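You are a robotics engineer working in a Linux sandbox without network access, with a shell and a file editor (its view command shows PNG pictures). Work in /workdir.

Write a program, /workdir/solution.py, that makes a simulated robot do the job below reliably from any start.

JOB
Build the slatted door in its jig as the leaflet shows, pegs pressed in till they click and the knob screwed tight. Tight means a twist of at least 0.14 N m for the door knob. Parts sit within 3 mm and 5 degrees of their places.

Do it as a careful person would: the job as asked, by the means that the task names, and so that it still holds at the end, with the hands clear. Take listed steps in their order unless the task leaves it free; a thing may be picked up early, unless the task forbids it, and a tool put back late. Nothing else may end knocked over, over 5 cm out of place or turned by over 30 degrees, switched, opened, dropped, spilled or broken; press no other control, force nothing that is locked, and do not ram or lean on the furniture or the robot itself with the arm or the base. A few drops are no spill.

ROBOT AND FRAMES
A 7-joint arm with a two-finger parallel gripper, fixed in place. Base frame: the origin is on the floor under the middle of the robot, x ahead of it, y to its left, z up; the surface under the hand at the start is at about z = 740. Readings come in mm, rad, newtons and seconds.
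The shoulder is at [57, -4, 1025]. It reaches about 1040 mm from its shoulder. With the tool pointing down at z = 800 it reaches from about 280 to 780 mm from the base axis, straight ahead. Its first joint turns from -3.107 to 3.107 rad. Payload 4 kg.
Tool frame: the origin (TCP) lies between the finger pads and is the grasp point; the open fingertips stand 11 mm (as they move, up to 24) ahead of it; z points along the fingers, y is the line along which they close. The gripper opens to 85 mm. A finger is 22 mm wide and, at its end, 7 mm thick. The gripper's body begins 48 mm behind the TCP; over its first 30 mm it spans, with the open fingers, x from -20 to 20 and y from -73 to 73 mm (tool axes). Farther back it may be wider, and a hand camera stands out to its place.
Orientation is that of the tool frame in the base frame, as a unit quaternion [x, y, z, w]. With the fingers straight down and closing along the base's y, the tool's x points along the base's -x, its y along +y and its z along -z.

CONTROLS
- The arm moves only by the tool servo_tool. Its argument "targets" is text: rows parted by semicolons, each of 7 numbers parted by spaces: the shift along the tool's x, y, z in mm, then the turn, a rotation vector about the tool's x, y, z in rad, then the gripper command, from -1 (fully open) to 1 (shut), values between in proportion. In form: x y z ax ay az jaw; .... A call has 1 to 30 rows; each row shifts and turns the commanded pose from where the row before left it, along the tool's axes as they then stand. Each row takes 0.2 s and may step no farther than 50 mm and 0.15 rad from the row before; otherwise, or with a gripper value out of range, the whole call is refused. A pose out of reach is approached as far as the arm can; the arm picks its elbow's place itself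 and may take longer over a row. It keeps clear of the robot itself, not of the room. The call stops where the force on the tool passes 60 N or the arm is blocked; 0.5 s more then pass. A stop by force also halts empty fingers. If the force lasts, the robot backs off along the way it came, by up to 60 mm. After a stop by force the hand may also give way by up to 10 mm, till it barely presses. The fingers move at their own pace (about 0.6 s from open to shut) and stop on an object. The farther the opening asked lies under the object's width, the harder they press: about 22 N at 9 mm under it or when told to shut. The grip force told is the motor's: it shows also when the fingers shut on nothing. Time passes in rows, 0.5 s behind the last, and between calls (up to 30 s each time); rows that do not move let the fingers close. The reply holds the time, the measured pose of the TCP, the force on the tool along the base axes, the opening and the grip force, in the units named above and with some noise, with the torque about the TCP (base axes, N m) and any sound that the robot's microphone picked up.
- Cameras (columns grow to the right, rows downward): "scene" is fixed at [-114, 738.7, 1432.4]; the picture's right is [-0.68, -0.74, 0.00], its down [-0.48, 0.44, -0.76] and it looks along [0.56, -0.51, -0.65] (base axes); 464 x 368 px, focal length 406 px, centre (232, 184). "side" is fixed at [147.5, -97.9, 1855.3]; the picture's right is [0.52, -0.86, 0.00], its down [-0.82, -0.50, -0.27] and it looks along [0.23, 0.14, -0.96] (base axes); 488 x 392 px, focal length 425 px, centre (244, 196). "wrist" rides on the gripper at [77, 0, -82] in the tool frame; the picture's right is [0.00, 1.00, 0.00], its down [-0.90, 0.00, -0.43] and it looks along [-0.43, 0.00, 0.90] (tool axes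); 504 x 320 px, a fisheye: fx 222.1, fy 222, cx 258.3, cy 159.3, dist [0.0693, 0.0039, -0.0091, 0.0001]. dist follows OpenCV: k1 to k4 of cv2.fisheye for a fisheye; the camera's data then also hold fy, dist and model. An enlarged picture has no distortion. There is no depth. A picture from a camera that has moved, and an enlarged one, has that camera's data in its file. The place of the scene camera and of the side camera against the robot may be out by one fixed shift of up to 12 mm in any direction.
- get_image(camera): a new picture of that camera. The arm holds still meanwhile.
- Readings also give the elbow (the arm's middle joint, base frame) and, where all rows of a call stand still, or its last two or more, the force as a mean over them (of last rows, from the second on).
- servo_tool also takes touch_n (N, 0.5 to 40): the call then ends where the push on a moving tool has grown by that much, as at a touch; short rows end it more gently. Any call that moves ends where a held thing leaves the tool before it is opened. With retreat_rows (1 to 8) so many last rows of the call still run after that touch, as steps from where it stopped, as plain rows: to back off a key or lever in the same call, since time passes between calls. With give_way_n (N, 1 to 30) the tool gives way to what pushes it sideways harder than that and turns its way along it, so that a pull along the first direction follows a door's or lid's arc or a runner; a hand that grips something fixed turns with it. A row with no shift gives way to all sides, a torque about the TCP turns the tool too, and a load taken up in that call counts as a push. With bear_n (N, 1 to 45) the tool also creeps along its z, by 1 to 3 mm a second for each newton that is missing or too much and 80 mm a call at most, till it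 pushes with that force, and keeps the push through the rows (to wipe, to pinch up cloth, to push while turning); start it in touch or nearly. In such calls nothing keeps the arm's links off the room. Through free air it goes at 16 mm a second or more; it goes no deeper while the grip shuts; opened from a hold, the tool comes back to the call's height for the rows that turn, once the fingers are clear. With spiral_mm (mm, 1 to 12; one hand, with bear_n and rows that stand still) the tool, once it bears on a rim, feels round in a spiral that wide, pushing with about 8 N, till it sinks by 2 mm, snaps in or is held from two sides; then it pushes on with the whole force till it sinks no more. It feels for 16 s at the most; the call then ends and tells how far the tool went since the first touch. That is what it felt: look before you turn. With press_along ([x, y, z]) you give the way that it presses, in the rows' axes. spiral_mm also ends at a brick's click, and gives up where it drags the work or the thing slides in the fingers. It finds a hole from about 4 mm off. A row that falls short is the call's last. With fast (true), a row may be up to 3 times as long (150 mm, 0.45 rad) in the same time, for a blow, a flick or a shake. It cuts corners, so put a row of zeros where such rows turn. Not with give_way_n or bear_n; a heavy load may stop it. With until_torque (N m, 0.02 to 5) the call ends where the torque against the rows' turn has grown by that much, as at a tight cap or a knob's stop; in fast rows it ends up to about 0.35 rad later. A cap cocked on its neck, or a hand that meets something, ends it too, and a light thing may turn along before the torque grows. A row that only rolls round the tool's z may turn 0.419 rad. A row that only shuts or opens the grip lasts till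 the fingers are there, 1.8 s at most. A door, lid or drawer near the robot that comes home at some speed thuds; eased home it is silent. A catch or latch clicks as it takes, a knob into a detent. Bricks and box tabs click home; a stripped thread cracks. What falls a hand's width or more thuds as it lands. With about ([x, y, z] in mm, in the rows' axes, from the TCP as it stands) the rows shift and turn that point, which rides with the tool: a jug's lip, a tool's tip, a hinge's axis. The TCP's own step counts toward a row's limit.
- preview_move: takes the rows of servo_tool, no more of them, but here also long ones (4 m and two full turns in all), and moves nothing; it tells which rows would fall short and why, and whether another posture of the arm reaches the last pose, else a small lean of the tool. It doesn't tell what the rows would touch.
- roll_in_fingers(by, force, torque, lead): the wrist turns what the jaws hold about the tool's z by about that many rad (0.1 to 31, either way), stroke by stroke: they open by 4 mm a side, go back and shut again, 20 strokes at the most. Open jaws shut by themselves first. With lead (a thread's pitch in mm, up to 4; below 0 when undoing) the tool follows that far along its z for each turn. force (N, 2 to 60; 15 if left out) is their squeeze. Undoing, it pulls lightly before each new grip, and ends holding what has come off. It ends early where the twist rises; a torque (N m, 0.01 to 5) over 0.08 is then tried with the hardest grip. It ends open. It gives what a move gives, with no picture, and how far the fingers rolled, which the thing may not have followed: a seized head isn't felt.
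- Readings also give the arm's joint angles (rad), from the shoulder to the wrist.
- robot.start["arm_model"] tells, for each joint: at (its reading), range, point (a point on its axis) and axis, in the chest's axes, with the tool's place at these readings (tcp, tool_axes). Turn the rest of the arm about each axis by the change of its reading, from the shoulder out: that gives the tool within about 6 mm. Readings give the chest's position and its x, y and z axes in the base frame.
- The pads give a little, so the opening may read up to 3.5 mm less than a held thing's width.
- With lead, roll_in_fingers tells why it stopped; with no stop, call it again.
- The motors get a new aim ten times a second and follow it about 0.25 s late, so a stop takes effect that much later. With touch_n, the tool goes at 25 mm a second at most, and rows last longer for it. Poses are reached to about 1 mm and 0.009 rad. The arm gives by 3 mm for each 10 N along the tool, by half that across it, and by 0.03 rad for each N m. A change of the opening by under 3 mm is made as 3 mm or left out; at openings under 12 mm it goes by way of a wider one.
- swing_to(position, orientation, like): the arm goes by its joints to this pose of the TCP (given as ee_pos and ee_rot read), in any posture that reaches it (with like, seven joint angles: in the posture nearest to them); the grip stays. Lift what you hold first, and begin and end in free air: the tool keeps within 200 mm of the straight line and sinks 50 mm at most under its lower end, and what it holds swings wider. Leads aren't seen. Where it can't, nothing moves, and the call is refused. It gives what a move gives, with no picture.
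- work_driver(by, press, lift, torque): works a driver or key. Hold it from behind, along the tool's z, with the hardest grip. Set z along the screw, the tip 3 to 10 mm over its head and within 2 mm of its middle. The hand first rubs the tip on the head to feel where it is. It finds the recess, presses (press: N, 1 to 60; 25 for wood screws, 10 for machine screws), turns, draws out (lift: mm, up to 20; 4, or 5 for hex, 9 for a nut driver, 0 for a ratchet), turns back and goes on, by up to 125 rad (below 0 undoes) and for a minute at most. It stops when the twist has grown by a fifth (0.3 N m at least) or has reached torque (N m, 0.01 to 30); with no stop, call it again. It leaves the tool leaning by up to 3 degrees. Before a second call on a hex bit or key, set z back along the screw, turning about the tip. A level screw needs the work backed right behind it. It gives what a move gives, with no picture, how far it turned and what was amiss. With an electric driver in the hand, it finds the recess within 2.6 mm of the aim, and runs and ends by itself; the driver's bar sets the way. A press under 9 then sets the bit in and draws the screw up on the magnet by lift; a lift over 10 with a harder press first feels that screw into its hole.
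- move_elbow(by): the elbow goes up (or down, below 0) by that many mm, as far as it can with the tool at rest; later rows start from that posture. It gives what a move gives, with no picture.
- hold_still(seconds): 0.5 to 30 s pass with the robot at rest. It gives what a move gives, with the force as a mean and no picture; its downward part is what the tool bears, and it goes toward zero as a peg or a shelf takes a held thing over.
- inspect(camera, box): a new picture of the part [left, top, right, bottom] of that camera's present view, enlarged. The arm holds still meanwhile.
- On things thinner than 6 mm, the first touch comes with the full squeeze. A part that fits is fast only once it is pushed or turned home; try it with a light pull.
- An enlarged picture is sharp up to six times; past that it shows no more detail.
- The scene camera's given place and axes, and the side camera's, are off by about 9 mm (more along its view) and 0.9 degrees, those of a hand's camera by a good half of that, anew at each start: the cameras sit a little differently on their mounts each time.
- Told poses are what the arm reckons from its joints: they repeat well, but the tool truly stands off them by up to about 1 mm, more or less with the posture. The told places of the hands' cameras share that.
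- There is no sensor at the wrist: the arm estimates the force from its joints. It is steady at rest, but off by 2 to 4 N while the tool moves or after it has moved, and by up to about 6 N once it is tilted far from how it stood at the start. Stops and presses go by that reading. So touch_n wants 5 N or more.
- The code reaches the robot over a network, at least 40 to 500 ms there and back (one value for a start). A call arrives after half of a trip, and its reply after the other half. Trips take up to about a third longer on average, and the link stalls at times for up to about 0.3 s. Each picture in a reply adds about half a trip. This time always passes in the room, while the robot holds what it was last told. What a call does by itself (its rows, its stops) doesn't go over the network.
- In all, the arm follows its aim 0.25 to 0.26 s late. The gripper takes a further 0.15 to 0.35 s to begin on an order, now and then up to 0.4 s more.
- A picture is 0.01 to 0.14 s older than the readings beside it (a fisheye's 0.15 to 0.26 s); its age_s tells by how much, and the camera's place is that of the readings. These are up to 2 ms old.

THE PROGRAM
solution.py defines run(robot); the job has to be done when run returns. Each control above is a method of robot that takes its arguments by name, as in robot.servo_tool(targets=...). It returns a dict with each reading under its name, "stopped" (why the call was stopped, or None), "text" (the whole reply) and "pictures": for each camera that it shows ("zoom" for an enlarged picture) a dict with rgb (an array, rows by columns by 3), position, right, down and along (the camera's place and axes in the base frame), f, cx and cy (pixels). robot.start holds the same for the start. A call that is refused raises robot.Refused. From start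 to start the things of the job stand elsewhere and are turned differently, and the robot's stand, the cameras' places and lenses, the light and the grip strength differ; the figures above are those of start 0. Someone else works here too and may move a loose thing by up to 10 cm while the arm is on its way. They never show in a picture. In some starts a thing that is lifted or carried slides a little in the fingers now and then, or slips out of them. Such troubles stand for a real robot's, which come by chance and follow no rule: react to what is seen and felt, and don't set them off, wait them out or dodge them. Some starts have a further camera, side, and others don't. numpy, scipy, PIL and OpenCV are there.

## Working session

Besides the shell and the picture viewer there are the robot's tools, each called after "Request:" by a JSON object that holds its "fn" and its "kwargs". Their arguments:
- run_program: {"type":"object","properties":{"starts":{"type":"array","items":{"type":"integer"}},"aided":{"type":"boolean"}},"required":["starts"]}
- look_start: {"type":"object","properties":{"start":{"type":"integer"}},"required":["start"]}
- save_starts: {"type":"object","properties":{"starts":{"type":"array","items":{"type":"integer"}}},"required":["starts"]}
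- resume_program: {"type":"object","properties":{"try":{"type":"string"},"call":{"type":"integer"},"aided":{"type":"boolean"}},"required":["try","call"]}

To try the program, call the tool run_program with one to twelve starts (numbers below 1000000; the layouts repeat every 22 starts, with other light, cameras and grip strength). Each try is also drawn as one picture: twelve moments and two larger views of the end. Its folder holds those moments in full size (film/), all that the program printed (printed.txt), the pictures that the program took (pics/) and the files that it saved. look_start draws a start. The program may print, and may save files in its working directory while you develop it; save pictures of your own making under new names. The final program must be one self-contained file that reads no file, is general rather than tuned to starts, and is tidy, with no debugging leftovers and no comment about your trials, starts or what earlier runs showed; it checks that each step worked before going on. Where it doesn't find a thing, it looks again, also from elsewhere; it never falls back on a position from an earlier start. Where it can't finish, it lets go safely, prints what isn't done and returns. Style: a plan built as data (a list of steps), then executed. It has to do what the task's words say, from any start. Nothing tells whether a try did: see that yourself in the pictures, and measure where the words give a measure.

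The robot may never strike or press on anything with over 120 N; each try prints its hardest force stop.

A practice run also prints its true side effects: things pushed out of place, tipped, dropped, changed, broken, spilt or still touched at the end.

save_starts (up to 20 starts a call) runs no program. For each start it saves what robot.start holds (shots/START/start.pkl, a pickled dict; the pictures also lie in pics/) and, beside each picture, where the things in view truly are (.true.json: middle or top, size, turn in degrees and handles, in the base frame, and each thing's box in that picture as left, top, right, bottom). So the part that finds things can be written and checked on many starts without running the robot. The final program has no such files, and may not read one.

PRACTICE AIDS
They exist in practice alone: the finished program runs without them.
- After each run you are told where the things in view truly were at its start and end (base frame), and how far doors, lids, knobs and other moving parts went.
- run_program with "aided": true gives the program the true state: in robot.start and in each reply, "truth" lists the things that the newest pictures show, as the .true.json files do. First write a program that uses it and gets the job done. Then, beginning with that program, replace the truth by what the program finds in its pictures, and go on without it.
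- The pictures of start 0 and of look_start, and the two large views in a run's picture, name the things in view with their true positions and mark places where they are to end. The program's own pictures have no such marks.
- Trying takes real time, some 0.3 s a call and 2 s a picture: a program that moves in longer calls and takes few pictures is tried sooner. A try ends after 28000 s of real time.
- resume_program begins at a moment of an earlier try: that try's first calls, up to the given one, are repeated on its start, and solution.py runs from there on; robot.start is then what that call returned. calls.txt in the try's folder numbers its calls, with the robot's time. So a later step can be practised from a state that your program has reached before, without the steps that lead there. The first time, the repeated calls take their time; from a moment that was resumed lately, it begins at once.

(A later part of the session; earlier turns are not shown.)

```bash
cd /workdir && ls runs | tail -30; cat runs/029_start53/log.txt | head -200
```

```text
024_start29
024_start30
024_start36
024_start38
024_start41
026_start36
027_start20
027_start21
027_start40
027_start44
027_start45
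027_start46
027_start47
027_start48
027_start49
027_start50
027_start51
028_start44
029_start52
029_start53
029_start54
029_start55
029_start56
029_start57
029_start58
029_start59
029_start60
029_start61
029_start62
029_start63
   STEP 0 find the jig and the parts call 0 t 0.0 real 0
   fingers 1 0.9705184363771999 [-0.7 -2.3 4.7 | 4 1 -0]
   found LEAFLET 1.00 716.10 30.71 740.63 t 1.4 0.5 y -94.64
   found STRIP 0.99 295.87 5.15 740.39 t 0.0 0.1 y -82.63
   found STRIP 0.99 392.60 -285.79 739.99 t -0.1 0.0 y 96.74
   found SLAT 0.98 554.51 -191.52 762.03 t -0.1 0.1 y -162.73
   found NARROW_RAIL 0.98 412.19 429.22 740.00 t -0.3 -0.1 y 3.43
   found SLAT 0.97 564.86 -224.64 762.09 t -0.4 0.1 y -162.76
   found JIG 0.97 482.09 44.78 752.38 t -0.6 -1.3 y 90.01
   found SLAT 0.96 585.59 -291.30 761.92 t 0.1 -0.1 y 17.23
   found SLAT 0.95 616.86 -392.16 761.93 t 0.0 0.1 y -162.89
   found SLAT 0.95 595.94 -324.55 761.93 t 0.2 -0.1 y 17.27
   found BLOCK 0.95 612.88 459.84 739.62 t -0.3 0.7 y 89.95
   found SLAT 0.94 606.32 -358.30 761.92 t 0.1 -0.1 y 17.17
   found SLAT 0.93 575.27 -256.95 761.38 t -0.1 0.1 y -162.69
   found KNOB_STILE 0.93 482.93 280.69 740.34 t 0.6 -0.5 y -0.36
   found WIDE_RAIL 0.92 374.54 572.21 740.08 t 0.4 0.2 y -131.30
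   found HINGE_STILE 0.91 462.06 349.83 740.01 t 1.0 0.0 y 3.50
   found KNOB 1.00 303.25 -176.56 740.04 t 0.1 -0.0 y 0.07
   found PEG 0.98 683.53 280.53 749.40 t 985.7 0.0 y 87.68
   found PEG 0.98 694.98 488.51 749.40 t 985.7 -0.0 y 129.72
   found PEG 0.92 627.14 604.55 749.35 t 985.7 -0.0 y -136.31
   found PEG 0.83 504.36 221.02 749.51 t 985.7 0.0 y 155.64
   [63.8] [438.0, -269.2, 1040.5] 85.1 out of reach, approached as far as the arm can: row 1
   elbow [ 0.14  0.3   0.8   1.65 -0.    1.06 -0.79] [-0.46  0.25  0.    1.63  0.27  1.09 -1.05]
   STEP 1 lay the knob stile call 22 t 76.4 real 281
   spot KNOB_STILE 8 0.94/282 [-0.2 0.3 -0.2 | -0 0 0]
   choice 9.8 [44.  7.  0.] stance [506.59   0.59 776.99   0.    -0.     2.55] q [ 0.59  0.79  0.    1.63 -0.    0.72 -0.6 ]
   gripped 43.9 err [0.4 0.0 -0.1 | -1 3 -1] [ 2.3 -1.2  1. ]
   [100.2] [395.5, 47.5, 822.7] 43.9 out of reach, approached as far as the arm can: row 1
   elbow [ 0.52  0.48  0.51  2.18 -0.42  0.58 -1.27] [ 0.14  0.45  0.    2.17 -0.    0.53 -1.71]
   held 9 [0.94] [-0.4 0.1 -0.1 | 1 -2 1]
   door 9 drift [0.0 0.0 0.0 | 0 0 0]
   down [0.8 0.  4.4] [0.0 0.2 -0.2 | -1 1 -1] None
   held 10 [0.91] [-0.0 -0.0 -0.0 | 0 1 0]
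   proud -0.1 short 0
   door 11 drift [0.0 0.0 0.0 | 0 0 0]
   check 11 0.95 [0.1 -0.0 -0.5 | 1 -0 -0]
   misfit 0.6
   STEP 2 lay the hinge stile call 39 t 114.6 real 326
   spot HINGE_STILE 12 0.95/253 [-0.2 0.3 -0.2 | 0 -0 -1]
   choice 11.6 [44.  7.  0.] stance [532.06   0.72 777.01   0.    -0.     2.48] q [ 0.72  0.83  0.    1.53 -0.    0.78 -0.66]
   gripped 43.9 err [-0.3 0.2 -0.0 | -1 -1 3] [2.2 0.6 3.6]
   held 13 [0.95] [0.0 0.0 -0.3 | 1 -0 -4]
   door 13 drift [-0.0 0.1 -0.2 | -0 -0 0] KNOB 0.74/64 [-0.07 -0.09  0.01]
   down [2.1 1.7 4.1] [0.2 0.5 -0.3 | 2 2 -1] None
   held 14 [0.96] [-0.0 0.0 -0.1 | 1 0 0]
   proud 0.1 short 0
   door 15 drift [0.1 0.2 -0.1 | -0 0 -0] KNOB 0.77/108 [ 0.13 -0.23  0.  ]
   check 15 0.95 [0.4 0.1 -0.2 | -0 -2 0]
   misfit 0.6
   STEP 3 lay the narrow rail call 54 t 146.3 real 362
   [159.7] [413.0, 430.1, 831.7] 60.5 out of reach, approached as far as the arm can: row 1
   elbow [ 0.82  0.79 -0.1   1.39  0.09  0.96  2.25] [ 0.88  0.79  0.    1.39 -0.    0.96  2.32]
   spot NARROW_RAIL 16 1.00/206 [0.3 0.2 -0.0 | -0 -0 0]
   choice 11.6 [40.  7.  0.] stance [556.47   0.88 777.68  -0.     0.     5.46] q [0.88 0.87 0.   1.43 0.   0.84 2.32]
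   gripped 40.0 err [0.3 -0.2 -0.3 | -1 0 6] [ 1.5 -0.4 -0.2]
   [178.7] [482.1, 165.9, 838.1] 40.0 out of reach, approached as far as the arm can: row 1
   elbow [ 0.51  0.59  0.2   1.78 -0.16  0.78 -0.23] [ 0.38  0.59  0.    1.78  0.    0.77 -0.38]
   held 17 [0.91] [-0.3 0.0 -0.2 | 0 -4 -5]
   door 17 drift [0.0 0.5 -0.4 | -1 0 0] KNOB 0.75/119 [0.1 0.  0. ] HING 0.97/60 [0.53 0.02 0.01]
   down [-0.3 -0.2  4.3] [0.8 -0.3 0.1 | -3 4 -2] None
   held 18 [0.95] [0.2 0.0 0.1 | 0 -5 -1]
   proud 1.0 short 0
   door 19 drift [0.1 0.5 -0.3 | -0 0 0] KNOB 0.82/185 [ 0.53 -0.21  0.  ] HING 0.98/79 [0.2  0.27 0.01]
   check 19 0.91 [1.1 -0.9 -0.2 | -2 3 -1]
   misfit 1.6
   STEP 4 lay the wide rail call 73 t 193.2 real 412
   spot WIDE_RAIL 20 1.00/215 [0.0 0.1 -0.1 | -0 1 -2]
   choice 11.2 [50.  7.  0.] stance [653.57   1.07 776.29  -0.     0.     2.92] q [ 1.07  1.08  0.    0.94  0.    1.12 -0.22]
   [202.9] [374.4, 572.7, 787.6] 64.4 stopped in row 7: TOUCH
lay the wide rail: the fingers met something
   seated WIDE_RAIL 0.00 [0.0 0.0 0.0 | 0 0 0]
   fallen WIDE_RAIL [21, 22, 23] 0.97 [375.41 521.12 755.06] up [-0.    0.01  1.  ] 0.97 [375.41 521.12 755.06] up [ 0.   -0.01  1.  ]
   confirm BLOCK [0.95 0.9  0.  ] [178. 101.   0.] [-0.8 -2.1 -0.3 | 1 -0 -2]
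   confirm PEG [0.98 0.98 0.  ] [72. 76.  0.] [-0.2 0.8 0.7 | 6 0 1]
   confirm WIDE_RAIL [0.99 0.98 0.94] [264. 263. 259.] [0.0 0.0 -0.1 | -0 -0 -0]
   search [21, 22, 23] missing []
   spot WIDE_RAIL 24 0.99/215 [-0.1 0.4 0.0 | -1 0 0]
   choice 11.2 [50.  7.  0.] stance [608.94   1.03 776.24   0.    -0.     2.97] q [ 1.02  0.97  0.    1.19 -0.01  0.98 -0.16]
   gripped 49.9 err [-0.1 0.1 0.1 | 1 -2 1] [ 1.   0.1 -0.2]
   [248.3] [382.2, 514.4, 871.0] 0.0 stopped in row 4: the held thing left the tool; the commanded pose is now the measured one
lay the wide rail: the arm stopped short (stopped in row 4: the held thing left the tool; the commanded pose is now the measured one)
   seated WIDE_RAIL 0.00 [0.0 0.0 0.0 | 0 0 0]
   fallen WIDE_RAIL [25, 26, 27] 0.97 [297.66 590.14 754.82] up [-0. -0. -1.] 0.97 [297.66 590.14 754.82] up [ 0.  0. -1.]
   confirm WIDE_RAIL [0.99 0.96 0.95] [210. 208. 229.] [0.0 0.0 0.2 | 0 -0 -0]
   search [25, 26, 27] missing []
   spot WIDE_RAIL 28 0.99/204 [-0.2 0.2 0.1 | -3 0 -0]
   choice 7.2 [50.  7.  0.] stance [635.82   1.19 775.97   0.     0.     2.78] q [ 1.19  1.04  0.    1.05 -0.    1.06 -0.36]
   gripped 49.9 err [-0.3 0.1 -0.3 | -1 3 2] [ 1.9  0.2 -0.1]
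   seated WIDE_RAIL 0.00 [0.0 0.0 0.0 | 0 0 0]
   fallen WIDE_RAIL [29, 30, 31] 0.98 [451.59 375.71 754.75] up [-0. -0. -1.] 0.98 [451.59 375.71 754.75] up [ 0.  0. -1.]
   confirm BLOCK [0.98 0.   0.86] [206.   0.  69.] [1.1 0.5 -0.1 | 1 -0 4]
   confirm PEG [0.9  0.84 0.99] [75. 76. 40.] [0.0 0.0 0.1 | -1 -0 -0]
   confirm WIDE_RAIL [0.97 1.   0.96] [212. 212. 229.] [0.0 0.0 0.3 | 0 0 0]
   search [29, 30, 31] missing []
   spot WIDE_RAIL 32 0.98/200 [-0.1 0.3 -0.1 | -1 -2 -0]
   choice 7.2 [50.  7.  0.] stance [542.55   0.77 776.1    0.    -0.     3.23] q [ 0.76  0.85  0.    1.49 -0.    0.8   0.09]
   gripped 49.9 err [-0.1 -0.3 -0.5 | -0 2 -1] [1.5 0.1 0.5]
   [359.1] [396.9, 293.1, 883.6] 49.9 out of reach, approached as far as the arm can: row 1
   elbow [1.58 0.93 0.35 1.8  0.89 1.18 0.07] [ 1.36  0.91  0.    1.79  1.07  1.38 -0.08]
   [373.3] [288.2, 346.9, 914.2] 85.1 out of reach, approached as far as the arm can: row 1
   elbow [ 1.7   0.62  0.3   1.82  0.65  1.11 -1.9 ] [ 1.5   0.61  0.    1.82  0.78  1.21 -2.03]
   seated WIDE_RAIL 0.10 [0.4 0.6 1.0 | -13 12 -11]
   fallen WIDE_RAIL [33, 34, 35] 0.93 [432.52 239.43 782.97] up [-0.26  0.01 -0.97] 0.93 [432.52 239.43 782.97] up [ 0.26 -0.01 -0.97]
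   confirm STRIP [0.9  0.92 0.  ] [ 54. 124.   0.] [1.5 -0.2 0.0 | -0 -0 1]
   confirm BLOCK [0.93 0.   0.89] [ 84.   0. 171.] [0.4 0.6 -0.1 | 1 0 3]
   confirm PEG [0.78 0.94 0.88] [55. 72. 85.] [0.0 0.0 0.1 | 11 -0 2]
   confirm WIDE_RAIL [0.9  0.99 0.91] [294. 152. 316.] [-0.0 -0.0 -0.0 | -0 0 0]
   search [33, 34, 35] missing []
   spot WIDE_RAIL 36 0.92/204 [0.3 0.2 0.0 | 4 0 1]
   choice 7.2 [50.  7.  0.] stance [445.92   0.58 803.34  -0.22   0.14   4.09] q [0.72 0.74 0.   1.67 0.25 0.92 0.64]
   gripped 49.9 err [0.2 0.3 -0.2 | 1 -2 1] [ 2.2 -1.8  1.5]
   [421.8] [373.8, 349.8, 853.9] 49.9 stopped in row 12: TOUCH
   seated WIDE_RAIL 0.00 [0.0 0.0 0.0 | 0 0 0]
   fallen WIDE_RAIL [37, 38, 39] 0.94 [452.14 381.72 754.52] up [-0. -0. -1.] 0.94 [452.14 381.72 754.52] up [ 0.  0. -1.]
   confirm BLOCK [0.98 0.   0.87] [206.   0.  74.] [-0.9 -0.1 -0.1 | 0 -0 -3]
   confirm PEG [0.92 0.85 0.99] [75. 76. 40.] [0.0 0.3 -0.1 | -8 -0 -1]
   confirm WIDE_RAIL [0.87 0.99 0.96] [228. 212. 229.] [0.0 0.0 0.4 | -0 0 0]
   search [37, 38, 39] missing []
   spot WIDE_RAIL 40 0.97/187 [-0.3 0.1 -0.2 | -0 -1 0]
   choice 7.2 [50.  7.  0.] stance [547.38   0.77 776.09  -0.    -0.     2.76] q [ 0.77  0.86  0.    1.47  0.    0.81 -0.38]
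   gripped 49.9 err [0.1 0.4 -0.3 | -0 -2 4] [1.3 0.4 0.5]
   [484.3] [402.9, 298.1, 853.7] 49.9 stopped in row 12: TOUCH
   [497.3] [286.7, 346.5, 913.0] 85.1 out of reach, approached as far as the arm can: row 1
   elbow [ 1.7   0.62  0.29  1.83  0.65  1.11 -1.91] [ 1.51  0.61  0.    1.82  0.78  1.21 -2.04]
   seated WIDE_RAIL 0.10 [0.4 0.4 0.5 | -11 15 -14]
   fallen WIDE_RAIL [41, 42, 43] 0.97 [482.4  297.38 764.96] up [ 0. -1.  0.] 0.97 [482.4  297.38 764.96] up [-0.  1.  0.]
   confirm STRIP [0.9  0.93 0.  ] [ 54. 124.   0.] [0.1 0.1 -0.0 | -0 -0 1]
   confirm BLOCK [0.93 0.   0.88] [ 85.   0. 171.] [0.8 -0.1 -0.0 | 1 0 3]
   confirm PEG [0.91 0.98 0.93] [83. 72. 85.] [0.0 -0.2 0.1 | -1 0 -0]
   confirm WIDE_RAIL [0.94 0.98 1.  ] [211. 214. 214.] [0.0 0.1 -0.0 | -0 0 -0]
   search [41, 42, 43] missing []
   spot WIDE_RAIL 44 1.00/151 [0.3 0.0 0.1 | -0 -1 1]
   choice 7.2 [30.  7.  0.] stance [516.28   0.61 798.71  -0.     0.     2.34] q [ 0.61  0.77  0.    1.58  0.    0.8  -0.8 ]
   gripped 29.9 err [0.2 0.5 -0.6 | -4 0 -0] [1.7 1.3 0.9]
   [561.4] [258.7, 393.8, 913.2] 85.1 out of reach, approached as far as the arm can: row 1
   elbow [ 1.82  0.66  0.35  1.76  0.62  1.09 -1.82] [ 1.59  0.64  0.    1.75  0.79  1.22 -1.98]
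   seated WIDE_RAIL 0.00 [0.0 0.0 0.0 | 0 0 0]
   fallen WIDE_RAIL [45, 46, 47] 1.00 [402.15 335.72 755.09] up [-0. -0.  1.] 1.00 [402.15 335.72 755.09] up [0. 0. 1.]
   confirm BLOCK [0.97 0.   0.83] [206.   0.  64.] [-0.4 -0.2 -0.1 | 0 -0 -4]
   confirm PEG [0.92 0.86 0.99] [75. 76. 38.] [0.0 -0.0 -0.1 | 4 0 1]
   confirm WIDE_RAIL [1.   1.   0.99] [265. 218. 268.] [-0.0 -0.0 0.0 | 0 -0 0]
   search [45, 46, 47] missing []
   spot WIDE_RAIL 48 1.00/215 [0.0 0.2 -0.0 | -1 1 1]
   choice 11.2 [50.  7.  0.] stance [479.09   0.78 776.18   0.    -0.     3.15] q [ 0.77  0.75  0.    1.73 -0.    0.66  0.01]
   gripped 49.9 err [0.2 0.2 -0.4 | -1 -1 4] [ 2.3  0.1 -0.2]
   held 49 [0.91] [-0.2 -0.0 -0.1 | -0 -4 -1]
   door 49 drift [0.0 -0.3 -0.3 | 0 0 0] KNOB 0.83/100 [-0.14 -0.04  0.  ] HING 0.99/62 [-0.26  0.06  0.01]
   down [ 2.1 -0.1  7.5] [-0.8 -0.3 0.1 | -6 -0 2] None
   held 50 [0.96] [0.2 0.0 0.1 | 0 -7 1]
   proud 0.9 short 0
   door 51 drift [0.1 -0.6 -0.3 | 0 0 -0] KNOB 0.81/173 [-0.35 -0.03  0.  ] HING 0.88/88 [-0.47  0.12  0.01]
   check 51 0.90 [-0.7 -0.5 -0.1 | -2 -4 0]
   misfit 1.1
   STEP 5 press in peg 1 call 218 t 617.5 real 926
   spot PEG 52 0.99/89 [0.2 0.2 0.5 | 1 -0 0]
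   choice 11.3 [17.6  7.  12. ] stance [679.91   0.41 766.87   0.72  -0.35   4.26] q [ 0.08  1.15  0.    1.16 -1.    1.01  2.1 ]
   gripped 17.7 err [0.1 0.5 0.1 | 3 4 0] [1.8 2.7 4.7]
   held 53 [0.92] [0.1 -0.1 -0.9 | 0 7 -0]
   door 54 drift [-0.3 0.1 -0.1 | -0 -0 -0] KNOB 0.79/207 [ 0.79 -0.2   0.02] NARR 0.86/113 [-0.    0.68 -0.01]
   down [2.5 0.6 4.7] [0.0 0.3 13.2 | 4 -0 -1] None
   held 55 [0.79 0.91] [-2.2 0.1 2.7 | 0 -54 -0]
   proud 13.0 short 12
   door 56 drift [-0.4 0.0 -0.1 | -0 -0 -0] KNOB 0.86/212 [ 0.15  0.27 -0.  ] NARR 0.90/96 [-0.63  0.09  0.01]
   check 56 0.92 [-0.1 0.1 13.9 | -10 22 0]
   misfit 13.9
   door 57 drift [-0.3 -0.0 -0.1 | 1 0 0] KNOB 0.84/252 [-0.18  0.17 -0.02] NARR 0.88/107 [-0.56 -0.12  0.02]
   [660.0] [395.5, 166.6, 815.8] 0.0 heard: snap
   press [-6.  -4.  36.8] [ 0.11  0.7  -1.19] None
   STEP 6 press in peg 2 call 239 t 661.8 real 980
   spot PEG 58 0.97/72 [0.2 -0.5 0.1 | -1 -0 -0]
   choice 6.2 [37.12  7.    0.  ] stance [489.18   0.48 765.57  -0.     0.     4.07] q [0.48 0.78 0.   1.7  0.   0.66 0.93]
   gripped 37.3 err [0.0 0.2 -0.3 | -0 -0 -3] [ 1.1 -2.3  1.3]
   stage [413.34 282.04 747.42] 9.26
   [680.9] [413.9, 281.1, 765.5] 37.3 stopped in row 12: TOUCH
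   [692.0] [286.6, 345.9, 912.9] 84.9 out of reach, approached as far as the arm can: row 1
   elbow [ 1.68  0.62  0.27  1.83  0.66  1.11 -1.91] [ 1.5   0.61  0.    1.82  0.77  1.21 -2.03]
   seated PEG 0.50 [0.9 0.2 2.5 | 8 -16 -0]
   fallen PEG [59, 60, 61] 0.97 [412.92 281.37 747.33] up [-0.99  0.04  0.15] 0.96 [412.91 281.37 747.31] up [-0.97 -0.17  0.15]
   confirm STRIP [0.9  0.92 0.  ] [ 53. 123.   0.] [0.0 -0.0 -0.0 | -0 -0 -1]
   confirm BLOCK [0.94 0.   0.89] [ 85.   0. 171.] [0.3 0.3 -0.0 | 1 0 6]
   confirm PEG [0.91 0.99 0.96] [82. 91. 90.] [0.1 0.0 -0.0 | -0 0 0]
   search [59, 60, 61] missing []
   spot PEG 62 0.94/52 [-0.2 0.4 0.9 | -3 -5 1]
   choice 11.3 [17.6  7.  12. ] stance [464.79   0.64 766.95   0.62   0.51   2.26] q [ 0.36  1.18  0.    1.09 -0.42  1.57 -0.45]
   gripped 17.7 err [-0.2 -0.3 0.2 | -2 -1 2] [ 1.7 -0.5  4.3]
   [729.8] [563.0, 179.6, 839.0] 17.7 out of reach, approached as far as the arm can: row 1
   elbow [ 0.83  0.84  0.28  1.5   0.48  0.98 -2.03] [ 0.67  0.83  0.    1.5   0.7   1.07 -2.19]
   held 63 [0.95] [-0.3 -0.0 -0.8 | -0 0 0]
   door 64 drift [-0.1 -0.2 -0.1 | 0 -0 0] KNOB 0.54/57 [-0.26 -0.18  0.  ] HING 0.83/171 [-0.11  0.25 -0.01] NARR 0.88/79 [-0.07  0.34 -0.  ] WIDE 0.95/102 [-0.14  0.49  0.01]
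   down [ 0.4 -0.9  3.5] [-0.0 0.7 14.6 | -3 -7 -2] None
   held 65 [0.96] [0.3 -0.0 -0.5 | -0 -0 0]
   proud 15.2 short 12
   door 66 drift [-0.2 0.0 0.2 | 0 -1 1] KNOB 0.66/112 [-0.31  0.05 -0.01] HING 0.85/171 [ 0.07 -0.21 -0.  ] NARR 0.97/86 [ 0.22  0.13 -0.  ] WIDE 0.96/121 [0.1  0.32 0.  ]
   check 66 1.00 [-0.1 0.6 9.5 | -4 2 -0]
   misfit 9.5
   door 67 drift [-0.1 0.1 0.1 | -0 -1 0] KNOB 0.80/105 [ 0.   -0.16 -0.  ] HING 0.92/139 [ 0.24 -0.15 -0.01] NARR 0.82/186 [0.11 0.23 0.01]
   [751.8] [570.9, 166.4, 816.0] 0.0 heard: snap
   press [-5.9 -3.  29.1] [ 1.14 -0.07 -0.31] None
```

```bash
cd /workdir && sed -n 200,420p runs/029_start53/log.txt | grep -v "^   door\|^   held\|^   confirm" | head -150; cat runs/029_start53/printed.txt | tail -30
```

```text
   press [-5.9 -3.  29.1] [ 1.14 -0.07 -0.31] None
   STEP 7 press in peg 3 call 281 t 753.7 real 1089
   spot PEG 68 1.00/84 [0.2 0.0 0.5 | 25 -0 4]
   choice 6.4 [37.15  7.    0.  ] stance [798.23   0.67 766.65   0.02  -0.32   3.19] q [ 0.66  1.26  0.    0.61 -0.02  0.95  0.07]
   gripped 37.3 err [-0.1 -0.1 0.1 | -1 2 -0] [1.2 0.  1.2]
   stage [413.34 282.04 747.47] 8.223001363519973
   stage [413.34 282.04 747.47] 8.563971113161514
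   [772.6] [413.6, 285.1, 796.2] 37.3 out of reach, approached as far as the arm can: row 1
   elbow [ 0.55  0.68 -0.19  1.8   0.19  0.67  0.73] [ 0.68  0.67  0.    1.81 -0.    0.66  0.9 ]
   [787.1] [287.9, 347.2, 913.9] 84.9 out of reach, approached as far as the arm can: row 1
   elbow [ 1.64  0.62  0.2   1.82  0.69  1.14 -1.94] [ 1.5   0.61  0.    1.82  0.78  1.21 -2.03]
   [798.2] [451.9, 145.3, 912.3] 84.9 out of reach, approached as far as the arm can: row 1
   elbow [-0.35  0.65 -0.29  1.8  -0.64  1.11  1.9 ] [-0.15  0.62  0.    1.81 -0.78  1.21  2.03]
   seated PEG 0.00 [0.0 0.0 0.0 | 0 0 0]
   fallen PEG [69, 70, 71] 0.96 [413.69 283.01 747.81] up [-0.97 -0.18  0.14] 0.96 [413.7  283.02 747.78] up [-0.99 -0.09  0.14]
   search [69, 70, 71] missing []
   spot PEG 72 0.93/52 [-0.0 0.2 1.1 | -0 -7 0]
   choice 10.4 [17.6  7.  12. ] stance [470.98   0.65 766.83   0.44   0.67   2.56] q [ 0.47  1.27  0.    0.86 -0.28  1.76 -0.34]
   gripped 17.7 err [-0.3 0.3 -0.5 | 2 2 6] [ 2.4 -2.1  2.3]
   down [2.9 1.  6.9] [0.1 0.4 13.7 | -1 3 2] None
   proud 13.8 short 12
   check 76 0.95 [-0.1 0.2 12.3 | -2 2 -0]
   misfit 12.3
   [848.7] [571.1, -71.3, 816.2] 0.0 heard: snap
   press [-8.   5.4 31.8] [0.93 0.1  0.09] None
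   STEP 8 press in peg 4 call 325 t 850.5 real 1206
   spot PEG 78 1.00/85 [0.4 -0.6 -0.9 | -11 -0 -2]
   choice 4.6 [17.6  7.   0. ] stance [818.32   0.82 767.    -0.03  -0.64   3.09] q [ 0.83  1.13  0.    1.07  0.14  0.3  -0.19]
   gripped 17.7 err [-0.4 0.2 0.2 | 2 -3 4] [1.  2.8 2.3]
   stage [392.67 346.39 747.42] 8.969758082223079
   [870.5] [524.5, 490.4, 810.7] 17.7 out of reach, approached as far as the arm can: row 1
   elbow [ 1.13  0.91  0.32  1.36  0.16  0.58 -0.98] [ 0.96  0.9   0.    1.35  0.58  0.64 -1.28]
   [875.2] [392.2, 346.6, 797.3] 17.7 out of reach, approached as far as the arm can: row 1
   elbow [ 1.34  0.89  0.28  1.6   0.47  0.96 -2.25] [ 1.17  0.88  0.    1.6   0.69  1.06 -2.43]
   [878.8] [392.9, 346.6, 766.5] 17.7 stopped in row 12: TOUCH
   [896.4] [448.6, 215.3, 912.1] 85.1 out of reach, approached as far as the arm can: row 1
   elbow [-0.24  0.7  -0.4   1.72 -0.58  1.08  1.79] [ 0.02  0.65  0.    1.74 -0.79  1.22  1.98]
   seated PEG 0.00 [0.0 0.0 0.0 | 0 0 0]
   fallen PEG [79, 80, 81] 0.96 [392.35 345.9  747.54] up [-0.98 -0.09  0.17] 0.96 [392.37 345.9  747.54] up [-0.98  0.1   0.17]
   search [79, 80, 81] missing []
   spot PEG 82 1.00/82 [-0.5 0.3 0.4 | -3 5 0]
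   choice 10.9 [17.6  7.  12. ] stance [480.31   0.76 768.5    0.64   0.02   4.75] q [ 0.4   0.94  0.    1.59 -0.7   1.02  2.47]
   gripped 17.7 err [-0.2 -0.4 0.5 | -0 -3 0] [ 2.  -1.2  2. ]
   down [ 2.7 -0.9  6.8] [0.0 0.0 13.6 | 4 0 4] None
   proud 13.6 short 12
   check 86 0.88 [-0.2 -0.1 13.9 | -14 -10 0]
   misfit 13.9
   [946.0] [395.9, -70.2, 816.0] 0.0 heard: snap | stopped in row 27: TOUCH
   press [-1.6  0.7  2.2] [-0.62  0.28 -0.91] stopped in row 27: the force on the tool
   STEP 9 take the frame as one piece call 368 t 947.9 real 1327
   STEP 10 put in slat 1 call 368 t 947.9 real 1327
   spot SLAT 88 1.00/147 [0.3 0.1 0.0 | 0 0 -1]
   choice 11.7 [6. 7. 3.] stance [530.44  -0.37 789.09  -0.    -0.     3.81] q [-0.37  0.81  0.    1.53  0.    0.81  0.67]
   gripped 6.0 err [0.1 0.3 -0.4 | -4 1 -2] [2.4 0.5 0.6]
   down [ 1.7 -1.4  2.5] [0.2 -0.0 2.8 | 2 1 -2] None
   proud 3.1 short 3
   check 91 0.91 [-0.1 0.1 -0.3 | 5 -0 0]
   misfit 0.4
   STEP 11 put in slat 2 call 385 t 984.3 real 1377
   spot SLAT 92 1.00/147 [0.1 0.3 0.0 | 0 0 -1]
   choice 11.7 [6. 7. 3.] stance [552.94  -0.42 789.16   0.    -0.     3.86] q [-0.42  0.85  0.    1.44 -0.    0.86  0.72]
   gripped 6.0 err [-0.3 -0.0 -0.3 | -1 -3 -5] [ 2.4 -1.1  0.3]
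   down [2.8 0.7 1.2] [0.3 -0.3 2.2 | -3 4 -2] None
   proud 2.6 short 3
   check 95 0.90 [-0.1 0.1 -0.4 | 6 -0 0]
   misfit 0.4
   STEP 12 put in slat 3 call 402 t 1021.2 real 1428
   spot SLAT 96 1.00/147 [-0.0 -0.1 0.0 | 0 0 0]
   choice 11.7 [6. 7. 3.] stance [576.56  -0.47 789.15   0.    -0.     3.91] q [-0.47  0.89  0.    1.34 -0.    0.92  0.77]
   gripped 6.0 err [-0.8 0.0 0.2 | -0 2 -0] [ 3.1 -0.1  1. ]
   down [ 0.  -0.6  1.7] [0.2 -0.2 2.8 | 4 7 1] None
   proud 3.5 short 3
   check 99 0.87 [-0.1 0.1 -0.3 | 5 -6 0]
   misfit 0.8
   STEP 13 put in slat 4 call 419 t 1057.6 real 1480
   [1067.9] [585.5, -292.6, 845.7] 60.5 out of reach, approached as far as the arm can: row 1
   elbow [-0.45  0.87  0.13  1.18 -0.11  1.1  -2.25] [-0.51  0.87  0.    1.17 -0.    1.1  -2.33]
   spot SLAT 100 1.00/147 [0.3 0.1 0.0 | -0 0 -0]
   choice 11.7 [6. 7. 3.] stance [601.73  -0.51 789.49   0.    -0.     0.81] q [-0.51  0.94  0.    1.22 -0.    0.98 -2.33]
   gripped 6.0 err [-0.4 0.7 -0.2 | 4 3 3] [1.5 1.5 0.3]
   [1087.5] [483.7, -5.7, 837.1] 6.0 out of reach, approached as far as the arm can: row 1
   elbow [-0.53  0.76 -0.12  1.76 -0.64  1.05  0.88] [-0.45  0.76  0.    1.77 -0.71  1.09  0.94]
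   down [1.  2.  2.9] [0.4 0.3 2.9 | 1 4 0] None
   proud 3.4 short 3
   check 103 0.93 [-0.1 0.1 0.1 | 7 -9 -0]
   misfit 0.7
   STEP 14 put in slat 5 call 440 t 1106.8 real 1554
   [1116.7] [596.2, -325.8, 845.6] 60.0 out of reach, approached as far as the arm can: row 1
   elbow [-0.36  0.95  0.43  1.05 -0.36  1.21 -2.08] [-0.54  0.93  0.    1.04  0.    1.17 -2.3 ]
   spot SLAT 104 1.00/147 [0.1 -0.0 0.0 | -0 -0 -1]
   choice 11.7 [6. 7. 3.] stance [627.31  -0.55 789.64   0.    -0.     0.84] q [-0.55  1.    0.    1.09 -0.    1.06 -2.3 ]
   gripped 6.0 err [-0.1 0.1 0.1 | 3 3 -2] [2.6 0.1 1. ]
   [1135.4] [483.6, -32.0, 836.1] 6.0 out of reach, approached as far as the arm can: row 1
   elbow [-0.65  0.79 -0.23  1.72 -0.53  1.04  0.83] [-0.5   0.77  0.    1.73 -0.68  1.12  0.96]
   down [2.5 0.8 3.5] [0.9 0.2 3.2 | 3 1 0] None
   proud 3.4 short 3
   check 107 0.93 [-0.1 0.1 -0.0 | 8 -8 -0]
   misfit 0.7
   STEP 15 put in slat 6 call 461 t 1154.8 real 1620
   spot SLAT 108 1.00/147 [0.3 0.2 0.0 | -0 -0 3]
   choice 11.4 [6. 7. 7.] stance [653.91  -0.58 789.28  -0.    -0.     0.88] q [-0.58  1.06  0.    0.94  0.    1.14 -2.26]
   gripped 6.0 err [-0.0 -0.6 -1.1 | -0 -0 -5] [ 2.3 -0.6  1.7]
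   down [0.8 0.8 2.6] [-0.0 0.1 7.1 | 2 3 1] None
   proud 7.9 short 7
   check 111 0.96 [-0.1 0.1 -0.7 | 7 -8 -0]
   misfit 1.4
   STEP 16 put in slat 7 call 480 t 1198.8 real 1683
   spot SLAT 112 1.00/147 [-0.8 -0.1 0.0 | 0 -0 1]
   choice 8.2 [ 6.   7.  23.5] stance [681.59  -0.61 792.71  -0.    -0.     4.05] q [-0.61  1.14  0.    0.74  0.    1.25  0.91]
   gripped 6.0 err [-0.3 -0.2 -0.9 | -1 -2 -0] [3.1 0.9 0. ]
   down [1.6 0.8 3.4] [0.5 0.1 23.2 | 2 2 5] None
   proud 23.7 short 23.5
   check 115 0.95 [-0.1 0.1 -0.6 | 6 -8 0]
   misfit 1.2
   STEP 17 pin on the hinge side's cover strip call 496 t 1239.6 real 1740
   spot STRIP 116 1.00/172 [-3.2 0.1 -0.4 | -0 -1 -1]
   choice 9.0 [24.  7.  0.] stance [236.95   0.01 768.01   0.32   0.04   1.69] q [-0.36  0.59  0.    2.45 -0.85  0.38 -0.25]
   gripped 23.9 err [0.8 -0.6 0.2 | 0 3 1] [3.3 0.5 0.2]
   down [1.5 2.6 4.3] [-0.4 -0.1 -0.8 | 0 6 1] None
   proud -0.0 short 0
   check 119 0.98 [0.2 0.2 -0.3 | 13 -1 1]
   misfit 0.6
   press [-3.7 -0.6 18.2] [ 0.23  0.35 -0.57] None
   press [-3.4  1.5 18.7] [ 0.62  0.31 -1.01] None
   STEP 18 pin on the knob side's cover strip call 519 t 1288.1 real 1822
   spot STRIP 122 1.00/173 [1.3 -0.1 -0.3 | -0 1 2]
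   choice 9.7 [24.  7.  0.] stance [456.27  -0.74 767.33   0.1    0.12   2.43] q [-0.81  0.79  0.    1.68 -0.13  0.8  -0.55]
   gripped 23.9 err [-0.2 0.2 0.1 | -3 2 -5] [4.7 0.1 2.1]
   down [2.4 2.6 3.5] [0.2 0.2 -0.6 | 2 2 0] None
   proud 0.1 short 0
   check 125 0.95 [-0.2 0.3 0.4 | -8 11 1]
   misfit 1.6
   press [-2.8  0.5 22.1] [ 0.11 -0.52 -1.18] None
   [1338.8] [405.8, -16.1, 815.7] 0.0 stopped in row 23: TOUCH
   press [0.5 0.1 1. ] [-0.32 -0.17 -0.76] stopped in row 23: the force on the tool
   STEP 19 screw on the knob call 543 t 1340.6 real 1912
   [1353.0] [303.4, -177.3, 832.1] 60.0 out of reach, approached as far as the arm can: row 1
   elbow [-0.15  0.41  0.62  2.3  -0.46  0.56 -2.  ] [-0.63  0.37  0.    2.28 -0.01  0.49 -2.5 ]
   spot KNOB 128 1.00/72 [1.0 -0.1 -0.1 | -0 0 -38]
   choice 9.3 [30.  7.  3.] stance [302.07  -0.63 777.62   0.    -0.     0.63] q [-0.63  0.53  0.    2.32 -0.    0.29 -2.52]
   gripped 29.7 err [0.1 0.1 0.3 | 2 8 -0] [ 1.2 -1.6  0.4]
   down [2.9 2.1 7.6] [-0.2 0.3 5.4 | -1 -2 -2] None
   proud 5.4 short 3
   [1432.9] [383.3, 50.0, 822.8] 44.4 fingers rolled: 14.312 | strokes: 6
   roll [0.5 0.1 2.8 | 14 8 -1747] None [ 0.9   0.63  1.08  2.23 -0.85  0.78 -2.99]
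   [1494.2] [383.5, 49.6, 821.5] 44.4 fingers rolled: 12.566 | strokes: 5
   roll [0.9 0.2 1.5 | 12 6 -1749] None [ 0.92  0.66  1.12  2.23 -0.88  0.8  -2.96]
   [1560.4] [383.9, 49.4, 819.3] 44.4 fingers rolled: 10.542 | strokes: 6 | stopped: the twist at the wrist rose to the torque asked for
   roll [-0.1 -1.2 -0.6 | -11 18 1203] the twist at the wrist rose to the torque asked for [ 0.39  0.45  0.32  2.21 -0.26  0.52 -0.68]
   [1573.5] [383.8, 50.3, 819.8] 44.4 fingers rolled: 0.035 | strokes: 2 | stopped: the twist at the wrist rose to the torque asked for
lay the wide rail: the fingers met something
lay the wide rail: the arm stopped short (stopped in row 4: the held thing left the tool; the commanded pose is now the measured one)
solution.py:1406: RuntimeWarning: invalid value encountered in arccos
  return np.arccos(min(1.0, abs(pose[2, 1:3]).max() if shape is SLAT else abs(pose[2, 2]) if shape is STRIP else pose[2, 2]))
The door is built.
```

```bash
cd /workdir && cat dev/src/g_grips.py
```

```text
# ---------------------------------------------------------------- grips and ways in

# bites: how much of a part's height the pads may cover; offsets: of the grip along the part;
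# twins: turns that leave the part the same; way: its way in, as height over the seat, shift along x and y, pitch
# and roll, so that it meets one edge after another; shorts: heights over the seat at which it may be let go;
# caught: the height under which the seat has hold of it; guard: the force that ends the way;
# play: how freely it can lie in the seat; release: how far each finger opens to let it go;
# overrun: how far past its short it is led, if it touches nothing.
Handling = namedtuple("Handling", "bites offsets twins way shorts caught guard play release overrun",
                      defaults=((3, 3, 4, 0.05, 0.05, 0.05), 4.0, 0.0))
END_FOR_END, ALL_ROUND = [turn(z=angle) for angle in HALF_TURNS], [turn(z=angle) for angle in ANY_TURN]


def either_face(shape):
    return [frame(shape.middle) @ turn(x=roll) @ twin @ frame(-shape.middle) for roll in HALF_TURNS for twin in END_FOR_END]


def stile_handling(inward):
    way = [(34, 0, 0, 0), (18, -1.5, 2 * inward, 0.025), (10.5, -1.5, 2 * inward, 0.025), (10.5, 1.2, 2 * inward, 0.025),
           (6.5, 1.0, 2 * inward, 0), (5, 0, 0, 0)]
    return Handling((15, 10), (-2, -20, 18, -42, 36), [np.eye(4)], way, (0,), 4, 20, overrun=2)


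RAIL_WAY = [(48, 0, 0, 0), (23, -1.5, 1.5, 0.04), (15, -1.5, 1.5, 0.04), (15, 1.2, 1.5, 0.04), (12.3, 1.0, 1.5, 0),
            (12.3, 0, -0.2, 0)]
RAIL_HANDLING = Handling((15, 10), (0, -22, 22, -40, 40), END_FOR_END, RAIL_WAY, (0,), 4, 20, overrun=2)
SLAT_WAY = [(60, 0, 0, 0), (50, -2, 1, 0.1), (33, -2, 1, 0.1), (32, 0.4, 1, 0.1), (26.5, 0.9, 1, 0.03), (24.5, 0.3, 0.7, 0)]
HANDLING = {
    KNOB_STILE: stile_handling(1),
    HINGE_STILE: stile_handling(-1),
    NARROW_RAIL: RAIL_HANDLING,
    WIDE_RAIL: RAIL_HANDLING,
    PEG: Handling((12,), (0,), ALL_ROUND, [(42, 0, 0, 0), (30, 0, 0, 0)], (12, 15), 19.5, 10, (1, 1, 4, 0.06, 0.06, 0.001)),
    SLAT: Handling((11, 8, 5), (0, -15, 15, -32, 32, -46, 46, -60, 60), either_face(SLAT), SLAT_WAY,
                   (3, 7, 11, 15, 19, 23.5), 27, 15, (0.5, 0.3, 4, 0.015, 0.05, 0.003)),
    STRIP: Handling((8,), (0, -22, 22, -40, 40), either_face(STRIP), [(28, 0, 0, 0), (13, 0, 0, 0)], (0,), 6, 10, overrun=2),
    KNOB: Handling((11,), (0,), ALL_ROUND, [(28, 0, 0, 0), (15, 0, 0, 0)], (3,), 8, 8, (1, 1, 4, 0.03, 0.03, 0.001)),
}
# A slat that lay flat is held by its edges.  It goes in until the lower finger touches, and slides on by its weight.
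BY_THE_EDGES = HANDLING[SLAT]._replace(way=[(z, x, 1.5 * y, pitch, -0.08) for z, x, y, pitch in SLAT_WAY],
                                       shorts=(31,), release=2.2, overrun=9)
HEADS = {PEG: (0.0, 17.6, 7.55), KNOB: (20.5, 30.0, 6.5)}  # height, width and how far the pads reach under the middle
LOOK_HEIGHT = 55.0
LEANS = np.arange(-6, 7) * 0.16
ROLLS = (0.0, 0.07)  # how far a grip on a part at the end of the arm's reach may lean across it
# give: how the part turns in its own frame as the pads close on it.
Grip = namedtuple("Grip", "cost tool width away give", defaults=(np.eye(4),))
Choice = namedtuple("Choice", "merit tool width away spare twin how short")


def lead(shape, short, x=0.0, y=0.0, pitch=0.0, roll=0.0):
    """A point of a part's way in, as its pose in the frame of its seat."""
    return shift(x, y, short + shape.low[2]) @ turn(y=pitch) @ turn(x=roll) @ shift(z=-shape.low[2])


def way_end(shape, how, short):
    return lead(shape, short) if how is not BY_THE_EDGES else lead(shape, short, *how.way[-1][1:])


def pinch(point, yaw, lean, width, bite):
    """The tool's pose that has the pads' lowest corner at the point's level and their touching part over it."""
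    axes = (turn(z=yaw) @ turn(y=lean) @ DOWN)[:3, :3]
    pad = box(np.linspace(-11, 11, 12), (0,), tip_length(width) - np.arange(36)) @ axes.T
    lowest = pad[:, 2].min()
    touching = pad[pad[:, 2] < lowest + bite].mean(0)
    return frame(point - np.r_[touching[:2], lowest], axes)


def bar_grips(body):
    """Grips across a long part, on whichever face it lies."""
    how, outward = HANDLING[body.shape], body.centre - SHOULDER
    for face, roll in product([turn(x=quarter * np.pi / 2) for quarter in range(4)], ROLLS):
        base, corners = body.pose @ face, carry(inverse(face), np.vstack(body.shape.pieces))
        if base[2, 2] < 0.55 or roll and np.hypot(*outward[:2]) < 700:
            continue
        (_, near, foot), (_, far, top) = corners.min(0), corners.max(0)
        side = np.sign(outward[:2] @ base[:2, 1])
        edge = shift(0, near if side > 0 else far, top - 4)
        give = face @ edge @ turn(x=side * roll) @ inverse(edge)
        for yaw, offset, bite, lean in product(HALF_TURNS, how.offsets, {min(b, top - foot - 1) for b in how.bites}, LEANS):
            tool = body.pose @ give @ pinch(np.array([offset, (near + far) / 2, top - bite]), yaw, lean, far - near, bite)
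            cost = 4 * abs(lean) + abs(offset) / 25 + 0.4 * (how.bites[0] - bite) + 90 * roll
            yield Grip(cost, tool, far - near, base[:3, 2], give @ inverse(face))


def head_grips(body):
    """Grips across the head of a peg or the knob, leaning toward its axis."""
    (height, width, depth), axis = HEADS[body.shape], body.pose[:3, 2]
    point = carry(body.pose, (0, 0, height)) - depth * UP
    yaws = ANY_TURN if abs(axis[2]) > 0.98 else np.arctan2(axis[1], axis[0]) + np.array(HALF_TURNS)
    for yaw, lean in product(yaws, LEANS):
        tool = pinch(point, yaw, lean, width, HANDLING[body.shape].bites[0])
        slant = np.arccos(np.clip(-tool[:3, 2] @ axis, -1, 1))
        yield Grip(4 * max(0, slant - 0.65) + 4 * max(0, abs(lean) - 0.75) + 0.3 * abs(lean), tool, width, UP)


def rough_grips(body):
    """Grips from any side: good enough to move a peg or the knob to a better spot."""
    corners, axis = carry(body.pose, body.shape.corners), body.pose[:3, 2]
    middle = carry(body.pose, (0, 0, body.shape.corners[:, 2].mean() / (2 if body.shape is PEG else 1)))
    for skew, offset, lean in product(np.arange(24) * np.pi / 12, (0, -6, 6), LEANS[::2]):
        yaw = np.arctan2(axis[1], axis[0]) + skew
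        axes = turn(z=yaw)[:3, :3]
        across = (corners - middle) @ axes[:, 1]
        point = middle + axes @ (offset, (across.min() + across.max()) / 2, 0)
        floor = corners[:, 2].min() + 1.8 - 2 * min(abs(lean), 0.7)  # the pads' corners are rounded off
        tool = pinch(np.r_[point[:2], max(floor, middle[2] - 9)], yaw, lean, np.ptp(across), 7)
        cost = 2 * abs(lean) + abs(offset) / 4 + 2 * abs(np.sin(2 * skew)) + 12 * (body.shape is KNOB)
        yield Grip(cost, tool, np.ptp(across), UP)


def choose(body, seat, things, near=None):
    """The best grip on the body with which it can be put on the seat (if one is given), or None."""
    others = [thing for thing in things if thing is not body]
    grips = list(head_grips(body) if body.shape in HEADS else bar_grips(body))
    if body.shape in HEADS and seat is None:
        grips += rough_grips(body)
    if near is not None:
        grips = [grip._replace(cost=grip.cost - 2 * alike(near, grip.tool, 12, 0.12)) for grip in grips]
    best = None
    for cost, tool, width, away, give in sorted(grips, key=lambda grip: grip.cost):
        if best and best.merit >= 5.2 + 4.5 * (seat is not None) - cost:
            break
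        way = [frame(by * away) @ tool for by in (0, 10, 25, LOOK_HEIGHT)]
        ease = min(leeway(way[0]), leeway(way[-1]))
        if ease < 0:
            continue
        gap, spare = max((min(clearance(way, width + 2 * spare, others, enough=5), spare,
                              5 * clearance(way[:1], width + 2 * spare, [body], enough=5)), spare) for spare in (2.5, 4, 7))
        for twin in [give @ twin for twin in HANDLING[body.shape].twins] if gap > 0.5 else ():
            hold = inverse(body.pose @ twin) @ tool
            merit, how, short = (0.0, None, 0.0) if seat is None else placing(body.shape, hold, width, seat, others)
            merit += min(gap, 3) + spare / 10 + 5 * min(ease, 0.3) - cost
            if short is not None and (best is None or merit > best.merit):
                best = Choice(merit, tool, width, away, spare, twin, how, short)
    return best


def placing(shape, hold, width, seat, others):
    """The merit (4.5 at most) of putting a part on the seat with the tool at hold in its frame, how, and where to let go."""
    by_edges = shape is SLAT and hold[1, 2] > 0.9
    how = BY_THE_EDGES if by_edges else HANDLING[shape]
    if by_edges or hold[2, 2] < (-0.999 if shape is KNOB else -0.56):
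        ease = min(leeway(seat @ way_end(shape, how, by) @ hold) for by in (how.shorts[0], how.way[0][0]))
        for number, short in enumerate(how.shorts if ease > 0 else ()):
            way = [seat @ way_end(shape, how, by) @ hold for by in (short, short + 8, how.way[0][0])]
            gap = min(clearance(way, width + 2 * how.release, others, enough=4), clearance(way[:1], width, others, enough=4))
            if gap > 1.0:
                return min(gap, 3) / 2 + 7.5 * min(ease, 0.4) - 0.3 * number, how, short
    return 0.0, None, None


def shove_for(body, things, room):
    """The first and last pose of the shut fingers that push a part to where it can be gripped, or None."""
    others, corners = [thing for thing in things if thing is not body], carry(body.pose, body.shape.corners)
    angles = ANY_TURN if body.shape in HEADS else heading(body.pose) + np.array(HALF_TURNS)
    for distance, angle in product((30, 60, 100, 150), angles):
        way = np.array([np.cos(angle), np.sin(angle), 0])
        stages = [Body(body.shape, frame(by * way) @ body.pose) for by in np.linspace(0, distance, 6)[1:]]
        on_table = (room[:, :2] @ stages[-1].centre[:2] + room[:, 2] < -15).all()
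        if not on_table or any(overlap(stage, thing) for stage in stages for thing in others):
            continue
        rear = corners[corners @ way < (corners @ way).min() + 8]
        point, bearing = np.r_[rear.mean(0)[:2], rear[:, 2].min() + 1.8], bearing_of(body.centre)
        for lean, spin in product((0, 0.2, 0.45), np.arange(4) * np.pi / 2):
            tool = flat(0, 0, 11 * lean, bearing) @ turn(y=-lean) @ turn(z=angle + spin - bearing) @ DOWN @ shift(z=-tip_length(0))
            line = [frame(point + by * way) @ tool for by in np.linspace(-21 - 55 * lean, distance - 9, 8)]
            poses = [raised(line[0], by) for by in (15, 30, LOOK_HEIGHT)] + line + [raised(line[-1], LOOK_HEIGHT)]
            if min(map(leeway, poses)) > 0 and min(clearance(poses, 0, others, enough=5), clearance(poses[:4], 0, [body])) > 0.5:
                if choose(stages[-1], None, others):
                    return line[0], line[-1]
                break
    return None


def awry(shape, pose):
    """By what angle a part in this pose is off a way of lying in which it can be taken for its seat."""
    if shape in HEADS:
        return abs(np.arccos(pose[2, 2].clip(-1, 1)) - np.arccos(shape.rest[2, 2]))
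    return np.arccos(min(1.0, abs(pose[2, 1:3]).max() if shape is SLAT else abs(pose[2, 2]) if shape is STRIP else pose[2, 2]))


def in_seat(views, shape, seat, others):
    """How well the views bear out a part that lies in the seat or on its way down into it, and its pose."""
    how, rated = HANDLING[shape], []
    for short in np.arange(0, how.caught, 4):
        body = Body(shape, seat @ shift(z=short), how.play, guide=seat[:3, :3])
        body.tone = ANY_TONE if shape in HEADS else shape.tone
        fit(views, [body], others, (3, 1.5, 0.8))
        rated.append((standing(views, body, others, 0.8) - 0.05 * (short > 0), body.pose))
    return max(rated, key=lambda pair: pair[0])


def misplacement(body, seat):
    """How far the body's corners lie from the seat, for the best of its twins; and that twin's pose."""
    corners = body.shape.corners
    poses = [body.pose @ twin for twin in HANDLING[body.shape].twins]
    if body.shape in HEADS:
        corners, poses = corners * UP, [body.pose]
    errors = [np.linalg.norm(carry(pose, corners) - carry(seat, corners), axis=1).max() for pose in poses]
    return min(errors), poses[np.argmin(errors)]
```

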